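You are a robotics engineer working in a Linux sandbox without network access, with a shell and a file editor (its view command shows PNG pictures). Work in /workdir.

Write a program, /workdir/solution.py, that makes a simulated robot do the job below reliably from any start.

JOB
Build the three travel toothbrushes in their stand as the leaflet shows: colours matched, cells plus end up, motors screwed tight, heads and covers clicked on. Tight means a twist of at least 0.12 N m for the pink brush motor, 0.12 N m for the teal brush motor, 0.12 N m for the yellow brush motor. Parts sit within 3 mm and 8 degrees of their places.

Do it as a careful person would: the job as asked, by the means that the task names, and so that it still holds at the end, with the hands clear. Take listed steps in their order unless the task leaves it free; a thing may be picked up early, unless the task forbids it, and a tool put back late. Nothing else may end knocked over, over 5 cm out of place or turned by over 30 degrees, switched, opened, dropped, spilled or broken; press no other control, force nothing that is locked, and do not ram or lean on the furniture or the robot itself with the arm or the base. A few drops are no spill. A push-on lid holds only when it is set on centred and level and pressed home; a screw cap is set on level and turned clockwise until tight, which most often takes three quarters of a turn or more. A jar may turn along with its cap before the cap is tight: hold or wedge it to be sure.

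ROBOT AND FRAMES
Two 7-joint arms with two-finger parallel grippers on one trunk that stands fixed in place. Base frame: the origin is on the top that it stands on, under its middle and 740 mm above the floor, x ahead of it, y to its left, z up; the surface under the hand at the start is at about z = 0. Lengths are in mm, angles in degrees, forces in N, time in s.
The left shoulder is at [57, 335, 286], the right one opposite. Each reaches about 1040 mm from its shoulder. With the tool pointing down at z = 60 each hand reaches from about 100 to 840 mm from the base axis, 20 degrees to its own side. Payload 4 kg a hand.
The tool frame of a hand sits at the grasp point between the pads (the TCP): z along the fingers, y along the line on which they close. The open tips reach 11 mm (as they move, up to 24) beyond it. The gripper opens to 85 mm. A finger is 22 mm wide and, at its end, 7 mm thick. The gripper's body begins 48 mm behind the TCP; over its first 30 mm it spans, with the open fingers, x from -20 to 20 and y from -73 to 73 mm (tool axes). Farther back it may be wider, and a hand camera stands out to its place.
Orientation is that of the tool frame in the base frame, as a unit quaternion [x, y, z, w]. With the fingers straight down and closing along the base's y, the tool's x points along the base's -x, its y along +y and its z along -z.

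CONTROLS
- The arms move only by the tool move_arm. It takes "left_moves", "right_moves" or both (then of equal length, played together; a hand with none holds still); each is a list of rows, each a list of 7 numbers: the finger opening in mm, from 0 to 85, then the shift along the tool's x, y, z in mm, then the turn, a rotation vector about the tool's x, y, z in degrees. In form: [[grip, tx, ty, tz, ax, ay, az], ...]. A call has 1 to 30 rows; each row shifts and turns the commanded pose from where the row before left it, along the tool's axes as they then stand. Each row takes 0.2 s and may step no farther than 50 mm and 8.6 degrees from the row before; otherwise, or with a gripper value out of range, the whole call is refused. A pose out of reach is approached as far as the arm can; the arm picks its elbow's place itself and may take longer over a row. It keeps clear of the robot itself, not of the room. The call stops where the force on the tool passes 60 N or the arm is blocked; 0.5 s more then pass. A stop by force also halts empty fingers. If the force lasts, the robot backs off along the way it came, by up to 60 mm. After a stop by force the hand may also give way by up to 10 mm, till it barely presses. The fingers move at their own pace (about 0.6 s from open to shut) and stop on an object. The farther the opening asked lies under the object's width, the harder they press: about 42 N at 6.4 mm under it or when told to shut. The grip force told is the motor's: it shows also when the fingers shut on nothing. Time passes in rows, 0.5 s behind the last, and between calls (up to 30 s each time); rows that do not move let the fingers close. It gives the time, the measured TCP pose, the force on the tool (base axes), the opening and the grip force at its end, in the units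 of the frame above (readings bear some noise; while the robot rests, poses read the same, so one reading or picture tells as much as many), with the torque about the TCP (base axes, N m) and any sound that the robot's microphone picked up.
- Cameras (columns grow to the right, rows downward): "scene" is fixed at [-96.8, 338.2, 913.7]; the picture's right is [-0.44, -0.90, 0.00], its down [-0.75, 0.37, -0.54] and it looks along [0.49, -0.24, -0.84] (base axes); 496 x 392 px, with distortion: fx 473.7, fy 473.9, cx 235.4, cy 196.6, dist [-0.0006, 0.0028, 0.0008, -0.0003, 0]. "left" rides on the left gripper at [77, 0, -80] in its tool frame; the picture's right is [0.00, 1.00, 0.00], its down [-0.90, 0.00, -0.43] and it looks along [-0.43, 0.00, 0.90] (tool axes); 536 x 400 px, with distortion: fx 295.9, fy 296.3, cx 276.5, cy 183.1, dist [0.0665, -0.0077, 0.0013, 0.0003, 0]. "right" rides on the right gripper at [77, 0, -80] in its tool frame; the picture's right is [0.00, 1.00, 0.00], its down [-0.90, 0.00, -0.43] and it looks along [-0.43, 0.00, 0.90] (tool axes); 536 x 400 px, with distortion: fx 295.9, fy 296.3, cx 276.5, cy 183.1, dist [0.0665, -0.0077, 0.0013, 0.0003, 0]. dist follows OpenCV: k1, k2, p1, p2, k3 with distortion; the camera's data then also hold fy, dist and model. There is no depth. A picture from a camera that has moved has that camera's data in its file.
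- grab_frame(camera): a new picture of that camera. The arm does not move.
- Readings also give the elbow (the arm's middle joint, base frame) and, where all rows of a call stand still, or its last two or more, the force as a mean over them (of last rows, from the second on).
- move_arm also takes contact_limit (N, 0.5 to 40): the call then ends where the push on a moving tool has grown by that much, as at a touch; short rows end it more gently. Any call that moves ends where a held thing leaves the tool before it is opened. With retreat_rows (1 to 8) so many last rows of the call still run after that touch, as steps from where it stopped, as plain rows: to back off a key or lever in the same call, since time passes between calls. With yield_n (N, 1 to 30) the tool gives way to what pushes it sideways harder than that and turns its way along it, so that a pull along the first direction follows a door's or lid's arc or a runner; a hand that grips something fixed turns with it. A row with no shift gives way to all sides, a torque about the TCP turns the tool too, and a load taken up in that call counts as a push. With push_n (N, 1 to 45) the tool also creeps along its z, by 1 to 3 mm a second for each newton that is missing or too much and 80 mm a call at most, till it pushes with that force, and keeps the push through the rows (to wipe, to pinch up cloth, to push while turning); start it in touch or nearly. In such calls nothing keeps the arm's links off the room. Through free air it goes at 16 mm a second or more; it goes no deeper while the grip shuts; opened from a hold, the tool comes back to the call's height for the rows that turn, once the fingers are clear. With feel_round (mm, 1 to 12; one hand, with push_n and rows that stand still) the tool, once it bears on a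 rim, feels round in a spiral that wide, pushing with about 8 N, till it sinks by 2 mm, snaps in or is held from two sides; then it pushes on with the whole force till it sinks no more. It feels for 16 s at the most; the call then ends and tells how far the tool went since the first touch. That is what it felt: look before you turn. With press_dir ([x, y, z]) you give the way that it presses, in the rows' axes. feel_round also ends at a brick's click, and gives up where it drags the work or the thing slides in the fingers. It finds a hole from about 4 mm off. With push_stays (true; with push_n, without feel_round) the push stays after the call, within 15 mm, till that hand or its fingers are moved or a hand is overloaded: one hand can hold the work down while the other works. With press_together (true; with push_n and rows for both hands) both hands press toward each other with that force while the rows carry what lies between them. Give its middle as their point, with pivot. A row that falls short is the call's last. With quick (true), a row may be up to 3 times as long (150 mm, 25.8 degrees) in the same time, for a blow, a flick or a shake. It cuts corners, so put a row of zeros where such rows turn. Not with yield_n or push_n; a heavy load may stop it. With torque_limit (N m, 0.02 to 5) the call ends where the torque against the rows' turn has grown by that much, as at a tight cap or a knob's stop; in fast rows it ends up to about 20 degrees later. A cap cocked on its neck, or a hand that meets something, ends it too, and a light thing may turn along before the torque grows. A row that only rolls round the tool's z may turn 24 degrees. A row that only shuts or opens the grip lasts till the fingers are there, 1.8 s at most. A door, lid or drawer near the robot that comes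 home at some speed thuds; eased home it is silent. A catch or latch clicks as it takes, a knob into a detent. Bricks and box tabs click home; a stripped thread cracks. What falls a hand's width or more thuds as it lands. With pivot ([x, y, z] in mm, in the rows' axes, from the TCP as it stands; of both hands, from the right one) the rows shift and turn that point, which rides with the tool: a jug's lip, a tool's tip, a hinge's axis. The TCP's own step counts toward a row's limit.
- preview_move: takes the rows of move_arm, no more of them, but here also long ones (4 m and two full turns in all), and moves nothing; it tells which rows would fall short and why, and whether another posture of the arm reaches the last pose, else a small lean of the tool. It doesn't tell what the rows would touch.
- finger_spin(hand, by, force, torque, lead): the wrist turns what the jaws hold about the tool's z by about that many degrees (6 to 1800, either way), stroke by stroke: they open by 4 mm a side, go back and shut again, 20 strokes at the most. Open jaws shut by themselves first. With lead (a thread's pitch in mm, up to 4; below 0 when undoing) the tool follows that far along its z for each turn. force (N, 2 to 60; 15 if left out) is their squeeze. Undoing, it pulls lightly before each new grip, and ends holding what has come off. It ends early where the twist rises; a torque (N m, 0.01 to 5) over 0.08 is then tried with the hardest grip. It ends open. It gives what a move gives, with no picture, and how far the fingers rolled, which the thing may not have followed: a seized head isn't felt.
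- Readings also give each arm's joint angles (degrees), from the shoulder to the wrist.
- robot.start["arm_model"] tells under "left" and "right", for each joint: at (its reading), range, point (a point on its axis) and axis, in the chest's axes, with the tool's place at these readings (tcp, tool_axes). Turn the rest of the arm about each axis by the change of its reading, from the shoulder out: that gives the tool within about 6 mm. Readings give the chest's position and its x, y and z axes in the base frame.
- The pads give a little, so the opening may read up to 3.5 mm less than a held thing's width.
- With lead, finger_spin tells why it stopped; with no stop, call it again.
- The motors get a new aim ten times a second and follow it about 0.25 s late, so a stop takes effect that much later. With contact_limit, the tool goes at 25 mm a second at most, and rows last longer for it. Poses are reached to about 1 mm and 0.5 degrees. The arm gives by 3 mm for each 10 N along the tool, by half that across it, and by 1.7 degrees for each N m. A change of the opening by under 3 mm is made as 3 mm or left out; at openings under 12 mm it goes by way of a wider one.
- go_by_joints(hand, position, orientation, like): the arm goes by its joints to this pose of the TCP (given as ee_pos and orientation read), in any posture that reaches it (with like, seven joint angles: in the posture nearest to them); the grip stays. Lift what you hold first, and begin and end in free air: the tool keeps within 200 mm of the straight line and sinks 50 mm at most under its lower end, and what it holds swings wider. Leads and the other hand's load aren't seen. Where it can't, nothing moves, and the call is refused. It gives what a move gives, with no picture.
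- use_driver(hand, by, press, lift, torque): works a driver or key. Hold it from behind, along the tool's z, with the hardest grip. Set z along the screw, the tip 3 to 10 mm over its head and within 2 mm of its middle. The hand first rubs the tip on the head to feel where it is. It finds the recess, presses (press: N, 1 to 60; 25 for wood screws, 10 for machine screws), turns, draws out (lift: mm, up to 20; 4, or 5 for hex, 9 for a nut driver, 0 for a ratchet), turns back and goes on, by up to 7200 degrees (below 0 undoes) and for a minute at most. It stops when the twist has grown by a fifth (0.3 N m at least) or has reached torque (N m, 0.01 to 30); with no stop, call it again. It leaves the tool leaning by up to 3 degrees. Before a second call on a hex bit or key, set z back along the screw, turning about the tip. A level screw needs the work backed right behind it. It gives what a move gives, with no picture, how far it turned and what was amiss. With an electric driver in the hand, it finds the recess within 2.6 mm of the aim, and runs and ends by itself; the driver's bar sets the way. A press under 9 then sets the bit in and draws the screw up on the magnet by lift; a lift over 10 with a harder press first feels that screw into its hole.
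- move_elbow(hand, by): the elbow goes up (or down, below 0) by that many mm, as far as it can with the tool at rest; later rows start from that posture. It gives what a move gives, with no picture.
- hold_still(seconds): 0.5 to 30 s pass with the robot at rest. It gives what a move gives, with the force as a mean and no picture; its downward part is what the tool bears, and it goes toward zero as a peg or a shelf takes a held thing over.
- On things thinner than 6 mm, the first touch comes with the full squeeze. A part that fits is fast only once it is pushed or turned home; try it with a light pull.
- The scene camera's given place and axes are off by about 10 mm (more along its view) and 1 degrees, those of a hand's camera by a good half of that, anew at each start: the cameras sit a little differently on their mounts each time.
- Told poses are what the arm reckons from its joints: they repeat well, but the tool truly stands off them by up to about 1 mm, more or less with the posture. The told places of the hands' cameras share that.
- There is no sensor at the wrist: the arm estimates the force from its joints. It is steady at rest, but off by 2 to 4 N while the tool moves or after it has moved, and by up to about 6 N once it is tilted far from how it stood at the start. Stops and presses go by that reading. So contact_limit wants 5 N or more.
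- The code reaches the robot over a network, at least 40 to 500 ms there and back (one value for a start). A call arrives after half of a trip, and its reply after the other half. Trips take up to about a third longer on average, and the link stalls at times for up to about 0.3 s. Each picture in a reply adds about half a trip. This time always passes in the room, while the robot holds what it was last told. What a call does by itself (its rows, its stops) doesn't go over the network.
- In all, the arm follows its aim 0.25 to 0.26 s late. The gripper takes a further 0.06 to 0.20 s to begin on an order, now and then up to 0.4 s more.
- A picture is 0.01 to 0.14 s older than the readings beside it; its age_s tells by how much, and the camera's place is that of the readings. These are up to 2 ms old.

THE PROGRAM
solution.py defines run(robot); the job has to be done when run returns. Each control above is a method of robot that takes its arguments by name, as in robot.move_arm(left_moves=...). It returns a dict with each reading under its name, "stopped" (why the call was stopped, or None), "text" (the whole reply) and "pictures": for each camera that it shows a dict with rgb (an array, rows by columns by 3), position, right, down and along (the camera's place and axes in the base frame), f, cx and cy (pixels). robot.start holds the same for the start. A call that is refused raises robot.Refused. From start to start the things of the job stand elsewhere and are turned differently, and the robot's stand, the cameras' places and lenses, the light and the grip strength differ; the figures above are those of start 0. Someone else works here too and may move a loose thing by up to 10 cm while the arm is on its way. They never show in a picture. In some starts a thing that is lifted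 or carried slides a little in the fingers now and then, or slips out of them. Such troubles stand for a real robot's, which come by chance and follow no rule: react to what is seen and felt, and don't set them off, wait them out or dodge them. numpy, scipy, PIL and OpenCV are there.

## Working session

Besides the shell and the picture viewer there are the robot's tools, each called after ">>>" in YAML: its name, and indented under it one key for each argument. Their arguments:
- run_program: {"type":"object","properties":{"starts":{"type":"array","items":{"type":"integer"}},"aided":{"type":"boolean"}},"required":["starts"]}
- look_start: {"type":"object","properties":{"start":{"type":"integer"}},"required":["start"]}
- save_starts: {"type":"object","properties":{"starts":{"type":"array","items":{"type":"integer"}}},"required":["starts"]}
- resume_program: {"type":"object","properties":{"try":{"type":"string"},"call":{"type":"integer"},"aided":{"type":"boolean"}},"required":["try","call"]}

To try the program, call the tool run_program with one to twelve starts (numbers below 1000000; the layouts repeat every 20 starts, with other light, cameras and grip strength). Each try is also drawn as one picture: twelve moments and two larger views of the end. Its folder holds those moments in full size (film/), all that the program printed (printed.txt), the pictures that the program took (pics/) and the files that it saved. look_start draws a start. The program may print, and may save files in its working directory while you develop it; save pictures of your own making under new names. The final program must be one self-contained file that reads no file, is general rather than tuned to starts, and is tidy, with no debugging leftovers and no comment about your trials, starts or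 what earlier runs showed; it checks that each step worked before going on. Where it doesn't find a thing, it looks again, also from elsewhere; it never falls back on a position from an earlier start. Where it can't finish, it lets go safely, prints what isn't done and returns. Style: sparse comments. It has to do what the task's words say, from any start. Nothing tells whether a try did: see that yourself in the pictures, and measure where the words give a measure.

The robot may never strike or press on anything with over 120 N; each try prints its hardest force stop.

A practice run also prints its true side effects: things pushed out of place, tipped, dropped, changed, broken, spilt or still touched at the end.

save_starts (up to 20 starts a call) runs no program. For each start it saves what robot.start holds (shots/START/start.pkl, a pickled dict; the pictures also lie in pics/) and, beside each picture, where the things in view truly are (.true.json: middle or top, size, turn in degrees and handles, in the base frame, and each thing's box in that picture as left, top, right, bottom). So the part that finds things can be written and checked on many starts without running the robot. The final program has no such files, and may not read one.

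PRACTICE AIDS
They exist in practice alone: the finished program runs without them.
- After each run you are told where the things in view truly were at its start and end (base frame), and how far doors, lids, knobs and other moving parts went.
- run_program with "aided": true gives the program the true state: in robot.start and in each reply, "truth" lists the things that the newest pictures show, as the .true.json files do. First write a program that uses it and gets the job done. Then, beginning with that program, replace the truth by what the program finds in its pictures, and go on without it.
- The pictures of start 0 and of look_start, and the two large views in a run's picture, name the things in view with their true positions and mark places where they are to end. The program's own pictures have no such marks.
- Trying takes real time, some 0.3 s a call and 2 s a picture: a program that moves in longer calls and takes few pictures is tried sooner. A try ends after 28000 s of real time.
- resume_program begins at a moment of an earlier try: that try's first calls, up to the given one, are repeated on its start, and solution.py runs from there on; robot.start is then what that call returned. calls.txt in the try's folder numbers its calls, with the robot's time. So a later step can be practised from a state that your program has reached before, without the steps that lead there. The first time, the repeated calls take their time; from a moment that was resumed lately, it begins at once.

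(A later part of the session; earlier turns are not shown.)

```bash
cd /workdir && ls && wc -l src/*.py && cat src/i_work.py
```

```text
__pycache__
bak
dev
pics
runs
shots
solution.py
src
src_old
start0
view
   85 src/a_geom.py
  123 src/b_view.py
  215 src/c_fit.py
   90 src/d_kin.py
   77 src/e_body.py
  380 src/f_find.py
  379 src/g_arm.py
  158 src/h_job.py
  511 src/i_work.py
 2018 total


# ---------------------------------------------------------------- taking hold

# grip: where the fingers take a part, from its lower end; depth: how far their tips reach past that;
# opening, squeeze: their width before and at the grip. Then heights above the table: entry, where the
# part's lower end meets the brush; inside, where it is surely past that; seat, where it belongs; home,
# the highest that pictures may show it there; and clear, which the fingertips must stay above.
# A head is taken low, so that the pads end below its bristles and can't catch on their back.
Hold = namedtuple("Hold", "grip depth opening squeeze entry inside seat home clear")
HOLDS = {
    "handle": Hold(37.5, 10, 42, 20.0, 24, 16, 4, 6.6, 25.5),
    "cell": Hold(43.0, 8, 28, 9.0, 62, 52, 8, 10.6, 63.5),
    "ring": Hold(2.0, 4, 38, 23.0, 62, 56, 48, 50.6, 0),
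    "motor": Hold(26.0, 10, 42, 19.0, 66, 59.5, 52, 53.8, 0),
    "head": Hold(14.0, 10, 36, 5.0, 115, 112.5, 100, 104, 0),
    "cover": Hold(62.0, 10, 40, 22.5, 168, 108, 92.5, 95.1, 0),
}
# How to take a part: the arm, its posture above the part, the hand's pose, and whether that hold fits the brush.
Plan = namedtuple("Plan", "cost arm posture pose fits")
YAWS = np.arange(0, 360, 15.0)
NUDGES = ((0, 0), (0, 0), (1.3, 0), (-1.3, 0), (0, 1.1), (0, -1.1), (2.6, 0), (-2.6, 0))


def tip_height(p, R, width):
    """The height of the fingertips' lowest corner."""
    return p[..., 2] + tip_reach(width) * R[..., 2, 2] - abs(R[..., 2, :2]) @ (11, width / 2 + 8)


def flat_on(part, floor):
    return part.kind == "ring" and part.base[2] < floor + 4


def grasps(part, floor, any_way):
    """Poses in which the fingers take a part, and what speaks against each.

    Unless any_way, only those that can stand it on a brush.
    """
    hold, grips, sides = HOLDS[part.kind], [HOLDS[part.kind].grip], [0]
    if flat_on(part, floor):
        R, sides = [hand_frame(yaw) for yaw in YAWS], [0, -6, 6]
    elif part.lying:
        askew = (0, -12, 12) if any_way else (0,)
        R = [turn(part.axis, roll) @ hand_frame(bearing(way * part.axis) + skew, lean)
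             for way, lean, skew, roll in itertools.product((1, -1), range(-60, 46, 15), askew, askew)]
        grips = part.shape.middle * np.array([1, 0.6, 1.4]) if any_way else grips
    else:
        upward = part.axis * np.sign(part.axis[2])
        tilt = turn(np.cross(UP, upward), angle(UP, upward) * (angle(UP, upward) > 6))
        R = [tilt @ hand_frame(yaw, lean) for yaw in YAWS for lean in (-30, -15, 0, 15, 30, 45, 60)]
        grips = grips if part.axis[2] > 0 else [max(12, part.shape.length - 55)]
    k, grip, side = lattice(range(len(R)), grips, sides).T
    R = np.array(R)[k.astype(int)]
    p = part.base + np.outer(grip, part.axis) + side[:, None] * R[:, :, 0]
    p += (hold.depth - tip_reach(hold.squeeze)) * R[:, :, 2]
    support = max(floor, part.base[2] + 2 if part.kind == "head" and not part.lying else 0)
    lowest = np.minimum(tip_height(p, R, hold.squeeze), tip_height(p, R, hold.opening))
    p[:, 2] += np.maximum(support + 1.5 - lowest, 0)
    cost = (np.degrees(np.arccos(-R[:, 2, 2])) / 40) ** 2 + (abs(side) + abs(grip - grips[0])) / 6
    cost += 8 * part.lying * (abs(R[:, 2, 1]) + abs(R[:, :, 1] @ part.axis))
    lean = upright_lean(part.axis @ R)
    if any_way:
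        cant_stand, cant_lie = abs(lean + 6) > 56, abs(lean) > 142
        cost += 3 * cant_stand + 5 * cant_lie
    keep = any_way | (abs(lean) < 62)
    return p[keep], R[keep], cost[keep]


def upright_lean(axis):
    """The hand's lean at which an axis, given in the tool's frame, points up."""
    return np.degrees(np.arctan2(-axis[..., 0], -axis[..., 2]))


def holdings(load, part):
    """Poses in which a hand's load takes the place of a part."""
    lean = upright_lean(load.axis)
    if part.lying:
        R = np.array([hand_frame(bearing(way * part.axis), lean - 90 * way) for way in (1, -1)])
    else:
        R = np.array([hand_frame(yaw, lean + 180 * (part.axis[2] < 0)) for yaw in YAWS])
    return part.base - R @ load.base, R


def release_height(load):
    """How low the hand can bring the lower end of its load on a brush."""
    hold = HOLDS[load.kind]
    R = hand_frame(0, upright_lean(load.axis))
    return max(hold.seat, hold.clear - tip_height(-R @ load.base, R, hold.squeeze))


def in_hand(part, p, R):
    return part.moved(-p @ R, R.T)


# ---------------------------------------------------------------- the job

class Job(Scout):
    setbacks = 0  # in the step at hand; the more there are, the more the choice of a hold is varied

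    def seatings(self, arm, load, brush, near):
        """Postures above a brush from which the load can go down onto it, best first."""
        hold, low = HOLDS[load.kind], release_height(load)
        R = np.array([hand_frame(yaw, upright_lean(load.axis)) for yaw in YAWS])
        return arm.options(brush.point(low) - R @ load.base, R, np.zeros(len(R)), near, pull=0.003,
                           hover=max(hold.entry + 25, self.room.headroom + 15) - low, width=hold.opening, skip=[brush])

    def takings(self, arm, part, p, R, cost):
        floor = self.room.floor(part.middle[None])[0]
        return arm.options(p, R, cost, arm.q, hover=self.room.headroom + 15 - floor, pull=0.003,
                           width=HOLDS[part.kind].opening, skip=[part])

    def plan(self, part, brush, arms):
        """The best way for one of these arms to take a part."""
        floor, plans = self.room.floor(part.middle[None])[0], []
        for any_way in (False, True):
            p, R, cost = grasps(part, floor, any_way)
            leans = np.rint(upright_lean(part.axis @ R))
            cost += 20 if any_way else (leans / 45) ** 2 + 0.5 * (leans < 0)
            cost += max(self.setbacks - 1, 0) * np.random.default_rng(self.setbacks).random(len(p))
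            for arm in arms if len(p) else ():
                best = {}
                for total, q, k in self.takings(arm, part, p, R, cost + 0.3 * (arm is not self.arm) + 12 * arm.balks):
                    best.setdefault(leans[k], (total, q, k))
                for total, q, k in list(best.values())[:4]:
                    after = [(0,)] if any_way else self.seatings(arm, in_hand(part, p[k], R[k]), brush, q)
                    plans += [Plan(total + then[0], arm, q, (p[k], R[k]), not any_way) for then in after[:1]]
            if any(plan.cost < 20 for plan in plans):
                break
        return min(plans, key=lambda plan: plan.cost, default=Plan(np.inf, None, None, None, False))

    def refind(self, part, views):
        """The part as two close views show it, also if it has been moved; and whether it is where it was."""
        room = self.room
        room.loose.remove(part)
        seen = part.refitted(views)
        note('   refind', part.name, r1(seen.middle), r1(seen.axis, 2), round(seen.match, 2), round(seen.like, 2))  # dev
        if seen.score < 0.75:
            there = seen.score > 0.55
            found = find_parts(views, [(part.kind, part.colour)] * 3, room, part.middle, 45 if there else 150)
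            found = [p for p in found if not any(map(p.overlaps, room.loose))] + [seen] * bool(there)
            if not found:
                raise Trouble(f"the {part.name} isn't where it was")
            seen = max(found, key=lambda p: p.score)
            note('   found', r1(seen.middle), r1(seen.axis, 2), round(seen.match, 2), round(seen.like, 2))  # dev
        room.loose.append(seen)
        return seen, norm(seen.middle - part.middle) < 15 and angle(seen.axis, part.axis) < 30

    def fetch(self, kind, brush):
        """Takes the next part for a brush, so that it can be set on."""
        room, wanted, in_way = self.room, part_for(kind, brush), []
        for _ in range(8):
            if not any((p.kind, p.colour) == wanted for p in room.loose):
                self.look_again()
            choice, in_way = in_way or [p for p in room.loose if (p.kind, p.colour) == wanted], []
            if not choice:
                raise Trouble(f"no {kind} for the {brush.name} is to be seen")
            plan, part = min(((self.plan(p, brush, self.arms), p) for p in choice), key=lambda pair: pair[0].cost)
            note('  plan', part.name, plan.arm and plan.arm.side, round(plan.cost, 1), plan.fits)  # dev
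            arm = self.use(plan.arm or min(self.arms, key=lambda a: abs(norm(a.chain.shoulder - part.middle) - 550)))
            arm.jaws(HOLDS[part.kind].opening)
            slant = (28, 45, 15)[max(self.setbacks - 1, 0) % 3]
            part, still = self.refind(part, arm.inspect(part.middle, [part], near=plan.posture, slant=slant))
            if not still:
                continue
            plan = self.plan(part, brush, [arm])
            if plan.arm:
                self.pick(part, plan.posture, *plan.pose)
                if plan.fits and (part.kind, part.colour) == wanted:
                    return
                self.set_down(brush)
            elif not self.within_reach(part, brush, room.loose):
                in_way = self.blockers(part, brush)
                if not in_way:
                    self.shove(part, brush)
        raise Trouble(f"no good hold on the {kind} was found")

    def within_reach(self, part, brush, loose):
        """Whether a part could be taken if these were the loose parts."""
        loose, self.room.loose = self.room.loose, loose
        arm = self.plan(part, brush, self.arms).arm
        self.room.loose = loose
        return arm is not None

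    def blockers(self, part, brush):
        """The neighbours that can be moved away and so would free a part."""
        loose = self.room.loose
        return [other for other in loose if 0 < norm(other.middle - part.middle) < 100
                and (other.lying or other.kind in STEPS[:2]) and self.within_reach(other, brush, loose)
                and self.within_reach(part, brush, [p for p in loose if p is not other])]

    def shoves(self, part, brush):
        """Ways to push a lying part lengthwise to where it can be taken: (arm, posture, pose, push, the part there)."""
        room, body = self.room, part.spheres()
        things, others = room.spheres(self.arm, [part]), [p for p in room.loose if p is not part]

        def squeeze(shift):
            return min((cdist(body[:, :3] + shift, things[:, :3]) - body[:, 3:] - things[:, 3]).min(), 0)

        for far, way in itertools.product(range(30, 181, 25), (1, -1)):
            ahead = way * unit(at(part.axis, 0))
            there, push = part.moved((far - 10) * ahead, np.eye(3)), (far + 8) * ahead
            if (min(squeeze(s * ahead) for s in range(5, far + 1, 5)) < squeeze(0) - 4
                    or not self.within_reach(there, brush, others)):
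                continue
            yaws, leans, sides = lattice(YAWS[::6], range(-30, 46, 15), (0, -6, 6)).T
            R = np.array([hand_frame(bearing(ahead) + yaw, lean) for yaw, lean in zip(yaws, leans)])
            end = part.base + (way < 0) * part.shape.length * part.axis
            p = end - 17 * ahead + np.outer(sides, np.cross(UP, ahead)) - tip_reach(0) * R[:, :, 2]
            p[:, 2] += max(part.middle[2] - 3.5, 3) - tip_height(p, R, 0)
            for arm in self.arms:
                clear = np.all([arm.hand_gaps(p + s * push, R, 1, [part])[0] > 0 for s in np.linspace(0, 1, 12)], 0)
                cost = abs(leans) / 20 + abs(sides) / 3 + 100 * ~clear
                for _, q, k in arm.options(p, R, cost, arm.q, hover=room.headroom + 15, width=1)[:20]:
                    after, good = arm.shifted(q[None], push - (room.headroom + 15) * UP)
                    if clear[k] and good[0] and arm.link_gaps(after)[0] > 0:
                        yield arm, q, (p[k], R[k]), push, there

    def shove(self, part, brush):
        """Pushes a part out from beside whatever keeps the fingers from it."""
        for arm, q, (p, R), push, there in self.shoves(part, brush) if part.lying else ():
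            note('   shove', arm.side, r1(p), r1(push))  # dev
            self.use(arm).jaws(0.0)
            arm.travel(q)
            arm.slide(p + 35 * UP, R, rest=0)
            if arm.feel(p, limit=8):
                raise Trouble(f"the fingers met something beside the {part.name}")
            arm.feel(p + push, limit=10)
            self.room.loose[self.room.loose.index(part)] = there
            arm.slide(arm.aim[0] - 4 * unit(push), rest=0)
            return arm.rise()
        raise Trouble(f"the {part.name} is out of the hands' reach")

    def pick(self, part, q, p, R):
        arm, hold = self.arm, HOLDS[part.kind]
        arm.travel(q)
        arm.slide(at(p, p[2] + max(part.spheres()[:, 2].max() + 25 - tip_height(p, R, hold.opening), 20)), R, rest=0)
        if arm.feel(p, limit=8):
            raise Trouble(f"the fingers met something beside the {part.name}")
        arm.settle(p)
        seen = part.fitted([arm.look([part])], 1, 5)
        note('   at grasp', r1(seen.middle - part.middle), round(seen.match, 2), round(seen.like, 2), 'lean', r1(upright_lean(part.axis @ R)))  # dev
        if seen.score < 0.3:
            raise Trouble(f"the {part.name} isn't between the fingers")
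        if flat_on(part, self.room.floor(part.middle[None])[0]):
            arm.slide(arm.aim[0] - 2.5 * UP)
        arm.jaws(hold.squeeze)
        note('   width', arm.width, arm.readings[arm.side + '_gripper_force'])  # dev
        if not max(hold.squeeze + 0.9, 2 * part.shape.cones[0][1] - 4.5) < arm.width < 2 * part.shape.radius + 2:
            raise Trouble(f"the fingers missed the {part.name}")
        self.room.loose.remove(part)
        arm.load = in_hand(part, arm.p, arm.R)
        arm.load.base[1], arm.load.axis = 0, unit(arm.load.axis * (1, 0, 1))
        arm.sighted = arm.sight_load()
        arm.slide(arm.aim[0] + 14 * UP, step=4, rest=0)
        arm.rise()

    def let_go(self):
        arm = self.arm
        kind, arm.load = arm.load.kind, None
        arm.jaws(HOLDS[kind].opening)
        arm.rise()

    def set_down(self, brush):
        """Puts the load on a free spot, so that it can be taken the right way from there."""
        arm, room, load = self.arm, self.room, self.arm.load
        spots = lattice(np.arange(240, 601, 40), np.arange(-280, 281, 40), [20])
        things = room.spheres(arm)
        free = (cdist(spots, things[:, :3]) - things[:, 3]).min(1)
        handy = at((430, 0.3 * arm.chain.shoulder[1]), 20)
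        spots = spots[np.argsort(4 * ramp(free, 130, 50) + norm(spots - handy) / 200)]
        shape = load.shape
        rests = [(UP, shape.middle), (-UP, shape.length - shape.middle)]
        rests += [(axis, shape.radius) for axis in heading(YAWS[::2]) if load.kind != "ring"]
        choices = []
        for spot in spots[:12]:
            for axis, rest in rests:
                part = Part(load.kind, load.colour, at(spot, rest + 0.3) - shape.middle * axis, axis)
                p, R = holdings(load, part)
                p[:, 2] += np.maximum(1 - tip_height(p, R, arm.grip), 0)
                for cost, q, k in self.takings(arm, part, p, R, 10 * (R[:, 2, 2] > -0.45))[:1]:
                    choices.append((cost + min(self.plan(part, brush, [arm]).cost, 50), q, p[k], R[k]))
            if any(choice[0] < 10 for choice in choices):
                break
        if not choices:
            raise Trouble(f"there is no place to put the {load.name} down")
        _, q, p, R = min(choices, key=lambda choice: choice[0])
        note('   set down', round(_, 1), r1(p))  # dev
        arm.travel(q)
        arm.slide(at(p, arm.aim[0][2]), R, rest=0)
        arm.feel(p - 2 * UP)
        arm.ease()
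        room.loose.append(load.moved(arm.p, arm.R))
        self.let_go()

    def locate(self, brush, doubt=None, **how):
        """Measures where a brush stands, also if the stand has been moved; gives the views."""
        room, side_on = self.room, doubt not in (None, "cell")
        if side_on:
            how = dict(ranges=(190, 250), slant=48)
        for _ in range(3):
            views = self.arm.inspect(brush.point(0.75 * brush.top[2]) if side_on else brush.top, [brush], **how)
            if brush.measure(views, doubt):
                return views
            for view in views:
                view.block(room.fixtures, view.hulls)
            score, stand = find_stand(views, room.stand.middle, 130)
            if score > 0.25:
                room.put_stand(stand)
        raise Trouble(f"the {brush.name} isn't to be seen")

    def examine(self, kind, brush):
        """Looks whether a part is on a brush, and notes how high it sits."""
        self.use(self.willing()[0])
        brush.heights.setdefault(kind, HOLDS[kind].seat)
        height = brush.gauge(self.locate(brush, doubt=kind), kind)
        self.truth(None, brush)  # dev
        if height is None:
            del brush.heights[kind]
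        else:
            brush.heights[kind] = max(height, HOLDS[kind].seat)
        return height is not None

    def seating(self, brush):
        found = self.seatings(self.arm, self.arm.load, brush, self.arm.q)
        if not found:
            raise Balk(f"the {self.arm.load.name} can't be brought to the {brush.name}")
        return [option[1] for option in found]

    def insert(self, brush):
        """Lowers the load onto the brush; where it bears on a rim, looks again and tries beside it."""
        arm, kind = self.arm, self.arm.load.kind
        hold = HOLDS[kind]
        for attempt, nudge in enumerate(NUDGES):
            if attempt < 2:
                arm.rise()
                self.locate(brush, near=self.seating(brush)[0])
                arm.travel(*self.seating(brush))
                arm.slide(*arm.pose_for(brush.point(hold.entry + 22), brush.axis), rest=1)
                arm.check_load(adjust=attempt > 0)
            ahead = unit(np.cross(arm.R[:, 1], UP))
            start = brush.point(hold.entry + 5) + nudge[0] * ahead + nudge[1] * arm.R[:, 1]
            arm.slide(*arm.pose_for(start, brush.axis), step=6, rest=1)
            arm.settle(start, arm.load.base)
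            arm.look(at_load=True)  # dev
            self.truth(arm.load, brush)  # dev
            arm.feel(arm.aim[0] - (hold.entry + 5 - release_height(arm.load)) * brush.axis, step=2.5)
            if kind == "head":
                self.bear_down(14)
            height = arm.load.moved(arm.p, arm.R).base[2]
            note('   insert', kind, nudge, 'height', round(height, 1), r1(arm.force))  # dev
            if height < hold.inside:
                brush.heights[kind] = hold.seat
                return
            arm.ease()
            arm.slide(arm.aim[0] + (hold.entry + 8 - height) * brush.axis, step=5, rest=0)
        raise Trouble(f"the {arm.load.name} doesn't go in")

    def bear_down(self, force, step=4.0):
        """Pushes down, harder step by step, up to a force or until something snaps in.

        The arm gives outward under the push, so it aims a little inward.
        """
        arm = self.arm
        place = arm.p
        down = 0.15 * unit(at(arm.chain.shoulder - place, 0)) - UP
        for _ in range(12):
            if arm.snapped or arm.force[2] > force - 2:
                break
            push = min(0.4 * (force - arm.force[2]), step)
            arm.slide(arm.aim[0] + 0.7 * at(place - arm.p, 0) + push * down, step=2.5)
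            note('   push', r1(arm.p), r1(arm.force))  # dev

    def above(self, brush, height, width, rolls=(0,)):
        """Brings an upright hand over a brush.

        Gives its pose with the fingertips at a height, and the first of these rolls that it has room for there.
        """
        R = np.array([hand_frame(yaw) for yaw in YAWS])
        p, hover = brush.point(height + tip_reach(width)), brush.top[2] + 20 - height
        hand = dict(width=max(width, 1), skip=[brush])
        for roll, arm in itertools.product(rolls, self.willing()):
            found = arm.options(np.tile(p, (len(R), 1)), R, np.zeros(len(R)), arm.q, hover, pull=0.002, **hand)
            if found:
                down, _ = arm.shifted(np.array([option[1] for option in found]), -hover * UP)
                for _, q, k in itertools.compress(found, arm.can_roll(down, roll, **hand)):
                    self.use(arm).jaws(width)
                    arm.travel(q)
                    return p, R[k], roll
        raise Trouble(f"no hand can get over the {brush.name}")

    def press(self, brush):
        """Pushes the brush's top part home with the shut fingertips."""
        p, R, _ = self.above(brush, brush.top[2] + 6, 0.0)
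        arm = self.arm
        arm.snapped = False
        arm.slide(p, R, step=10, rest=1)
        arm.settle(p)
        if arm.slide(arm.aim[0] - 15 * UP, step=2.5, contact_limit=7):
            self.bear_down(48)
        arm.ease()
        arm.rise()
        arm.jaws(HOLDS["cover"].opening)

    def screw(self, brush):
        """Turns the motor a full turn further than its thread is long.

        The hand presses down meanwhile, so that the handle slips in its socket only well past tight.
        It rolls slowly, as the elbow would swing out otherwise.
        """
        hold = HOLDS["motor"]
        p, R, roll = self.above(brush, hold.seat + 20, hold.opening, rolls=(180, 90, 45))
        arm, stroke = self.arm, np.array([[0, 0, 0, 0, 0, 9.0]] * (roll // 9))
        arm.slide(at(p, arm.aim[0][2]), R, rest=0)
        if arm.feel(p, limit=8):
            raise Trouble("the fingers met something beside the motor")
        for _ in range(3 * 360 // roll):
            arm.settle(p)
            arm.jaws(hold.squeeze)
            if not 22 < arm.width < 28:
                raise Trouble("the fingers missed the motor")
            arm.snapped = False
            self.bear_down(20, step=8)
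            height = arm.p[2]  # dev
            q = arm.q  # dev
            try:
                arm.play(np.vstack([stroke, np.zeros(6)]))
            except Balk:
                arm.jaws(hold.opening)
                arm.slide(p, R)
                raise
            note('   stroke', r1(q, 0), r1(arm.q, 0), 'links', r1(arm.link_gaps(np.array([q, arm.q]))), 'sunk', r1(height - arm.p[2], 2), r1(arm.force), r1(arm.moment[2], 2))  # dev
            arm.ease()
            arm.jaws(hold.opening)
            arm.play(-stroke)
        arm.rise()

    def fit_on(self, kind, brush, again):
        """One part onto one brush, made fast and checked."""
        hold, fast = HOLDS[kind], kind in STEPS[:3]
        if not (again and self.examine(kind, brush)):
            self.fetch(kind, brush)
            self.arm.snapped = False
            self.insert(brush)
            if kind == "head":
                self.bear_down(48)
            fast |= kind != "motor" and self.arm.snapped
            self.arm.ease()
            self.let_go()
            self.examine(kind, brush)
        for attempt in range(4):
            if kind not in brush.heights:
                raise Trouble("it isn't on the brush")
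            if brush.heights[kind] < hold.home and (fast or attempt > 1):
                brush.heights[kind] = hold.seat
                return
            if kind == "motor":
                self.screw(brush)
            else:
                self.press(brush)
            fast |= kind == "motor" or self.arm.snapped
            self.examine(kind, brush)
        raise Trouble("it doesn't go home")

    def recover(self, brush):
        arm = self.arm
        arm.ease()
        if arm.load is None:
            arm.jaws(min(max(arm.grip, arm.width + 10 * (arm.width > arm.grip + 1)), 85))
        arm.rise()
        if arm.load is not None:
            self.set_down(brush)

    def build(self, kind, brush):
        for arm in self.arms:
            arm.balks = 0
        for self.setbacks in range(7):
            try:
                if self.setbacks:
                    self.recover(brush)
                return self.fit_on(kind, brush, again=self.setbacks > 0)
            except self.mishaps as trouble:
                self.arm.balks += isinstance(trouble, Balk)
                print(f"{brush.name}, {kind}: {trouble}")
                note(traceback.format_exc() if not isinstance(trouble, Trouble) else '')  # dev
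        raise Trouble(f"the {kind} of the {brush.name} isn't in place")

    def withdraw(self):
        """Puts down what is still held and takes both hands out of the way."""
        for arm in sorted(self.arms, key=lambda a: a is not self.arm):
            self.room.busy = arm
            try:
                if self.room.brushes:
                    self.recover(self.room.brushes[0])
                arm.park()
            except self.mishaps as trouble:
                print(f"The {arm.side} arm stays where it is: {trouble}")


def run(robot):
    job, done = Job(robot), []
    try:
        job.prepare()
        job.checkpoint()  # dev
        for kind, brush in itertools.product(STEPS, job.room.brushes):
            job.build(kind, brush)
            done.append((kind, brush.colour))
        print("All three toothbrushes are built.")
    except job.mishaps as trouble:
        left = [f"{colour} {kind}" for kind, colour in itertools.product(STEPS, COLOURS) if (kind, colour) not in done]
        print(f"Stopped, as {trouble}. Not done: {', '.join(left)}.")
    job.withdraw()
```

```bash
cd /workdir && cat src/h_job.py
```

```text
# ---------------------------------------------------------------- getting to know the table

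# Places and headings from which the left hand surveys the table; the right hand takes their mirror images.
LOOKOUTS = ((580, 130, 0), (580, 190, -90), (430, 130, 180), (200, 200, 180), (230, 220, -90), (330, 250, 90),
            (300, 150, 0))
STEPS = ("handle", "cell", "ring", "motor", "head", "cover")


def part_for(kind, brush):
    return kind, None if kind in ("cell", "ring") else brush.colour


class Scout:
    def __init__(self, robot):
        self.room, readings = Room(), dict(robot.start)
        self.arms = self.room.arms = [Arm(robot, side, self.room, readings) for side in ("left", "right")]
        self.room.busy = self.arms[0]
        self.surveys = 0
        self.mishaps = (Trouble, robot.Refused, ValueError)
        body = np.vstack([arm.spheres() for arm in self.arms])
        for normal, least in (((0, 1, 0), 400), ((0, -1, 0), 400), ((1, 0, 0), 720)):
            self.room.walls.append((np.array(normal, float), max(least, (body[:, :3] @ normal + body[:, 3]).max())))

    arm = property(lambda self: self.room.busy)

    def willing(self):
        """The arms, the one at work first unless it has been balked more often."""
        return sorted(self.arms, key=lambda arm: (arm.balks, arm is not self.arm))

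    def use(self, arm):
        for other in self.arms:
            if other is not arm:
                self.room.busy = other
                other.park()
        self.room.busy = arm
        return arm

    def survey(self):
        """Pictures of the whole table from both hands; each survey looks from other places."""
        rng, views = np.random.default_rng(self.surveys), []
        for arm in self.willing():
            self.use(arm).jaws(85)
            sign = np.sign(arm.chain.shoulder[1])
            left = list(np.array(LOOKOUTS) + bool(self.surveys) * rng.uniform(-1, 1, (len(LOOKOUTS), 3)) * (70, 70, 35))
            while left:
                poses = [(n, (x, sign * y, 400 + up), hand_frame(sign * yaw + off, lean),
                          abs(off) / 20 + up / 60 + lean / 15)
                         for n, (x, y, yaw) in enumerate(left)
                         for off, up, lean in itertools.product((-20, 0, 20), (0, 50), (0, 15))]
                numbers, p, R, cost = map(np.array, zip(*poses))
                found = arm.options(p, R, cost, arm.q, least=self.room.headroom, pull=0.02)
                if not found:
                    break
                left.pop(numbers[found[0][2]])
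                with suppress(Balk):
                    views.append(arm.look_from([option[1] for option in found]))
        self.surveys += 1
        return views

    def mask(self, views, *spheres):
        for view in views:
            view.remount(view.arm.mount).block(np.vstack((view.robot,) + spheres), view.hulls, margin=8)

    def furnish(self, views):
        """Finds the stand, the leaflet, the wall behind it and the clutter; tells whether it could."""
        room = self.room
        self.mask(views, mast())
        score, room.stand = max((find_stand([view], (380, 0), 380) for view in views),
                                key=lambda found: found[0], default=(0, None))
        if score < 0.25:
            return False
        for arm in self.arms:
            arm.mount = calibrate([v for v in views if v.arm is arm], room.stand, arm.mount)[0]
        self.mask(views, mast())
        leaflet = find_leaflet(views)
        note('furnish', round(score, 2), leaflet is not None and r1(leaflet, 0))  # dev
        if leaflet is None:
            return False
        face = unit(np.cross(leaflet[1] - leaflet[0], leaflet[2] - leaflet[0]))
        sheet = slab(leaflet - 9 * face * np.sign(face[2]), 12.0)
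        self.mask(views, mast(), sheet)
        room.fixtures = np.vstack([mast(), sheet, find_clutter(views)])
        back = heading(90.0 * round(bearing(leaflet[2] - leaflet[0]) / 90))
        room.walls = [(back, max((leaflet @ back).max() + 30, 400))]
        return True

    def circle_stand(self, arm, taken):
        """Pictures of the stand from all round, the hand turned otherwise than in those taken before."""
        views = []
        for ranges, slant in (((170, 220), 12), ((250,), 45)) * 3:
            found = arm.viewpoints(self.room.stand.middle, (), arm.q, ranges, slant, size=40)
            if found:
                costs, postures, _ = map(np.array, zip(*found))
                sides = arm.chain.forward(postures)[3][:, :, 1]
                alike = sum(np.maximum(sides @ view.told[:, 0], 0) ** 2 for view in taken + views)
                with suppress(Balk):
                    views.append(arm.look_from(postures[np.argsort(costs + 4 * alike)]))
        return views

    def calibrate(self, arm, views):
        """Learns from the stand how a hand's camera sits; gives the pictures taken for that."""
        room, own, close = self.room, [view for view in views if view.arm is arm], []
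        self.use(arm)
        for _ in range(3):
            close += self.circle_stand(arm, close)
            arm.mount, room.stand, misfit = calibrate(own + close, room.stand, arm.mount)
            note(arm.side, 'mount', r1(arm.mount, 2), r1(room.stand.middle, 2), r1(room.stand.yaw), round(misfit, 2))  # dev
            if misfit < 2:
                return close
        raise Trouble(f"the {arm.side} hand's pictures of the stand don't agree")

    def missing(self):
        """The parts that are neither on a brush nor in a hand."""
        wanted = [part_for(kind, brush) for brush in self.room.brushes for kind in STEPS if kind not in brush.heights]
        for arm in self.arms:
            if arm.load is not None:
                wanted.remove((arm.load.kind, arm.load.colour))
        return wanted

    def search(self, views):
        """Finds the boards and the loose parts in a survey's pictures."""
        room = self.room
        self.mask(views, room.fixtures, *(brush.spheres() for brush in room.brushes))
        boards = find_boards(views)
        unseen = [old for old in room.boards if all(norm(old.middle - new.middle) > 130 for new in boards)]
        room.boards = boards + unseen
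        wanted = self.missing()
        found = find_parts(views, wanted, room, (400, 0), 600, known=room.loose)
        for part in found:
            wanted.remove((part.kind, part.colour))
        room.loose = found + [p for p in room.loose if (p.kind, p.colour) in wanted and not any(map(p.overlaps, found))]
        note('search: boards', len(room.boards), 'missing', wanted, 'weak', [(p.name, round(p.score, 2)) for p in found if p.score < 0.6])  # dev

    def look_again(self):
        views = self.survey()
        self.mask(views, self.room.fixtures)
        score, stand = find_stand(views, self.room.stand.middle, 240)
        if score > 0.2 and norm(stand.middle - self.room.stand.middle) + abs(stand.yaw - self.room.stand.yaw) > 5:
            self.room.put_stand(stand)
        self.search(views)

    def prepare(self):
        room = self.room
        for arm in self.arms:
            arm.slide(at(arm.p, 400), rest=0)
        views = []
        while not self.furnish(views):
            if self.surveys > 2:
                raise Trouble("the stand or the leaflet isn't to be seen")
            views += self.survey()
        room.headroom = 100.0
        for arm in self.arms[::-1]:
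            views += self.calibrate(arm, views)
        room.brushes = [Brush(room.stand.order[k], room.stand.socket(room.stand.order[k])) for k in (1, 0, 2)]
        self.search(views)
        room.headroom = 82.0
```

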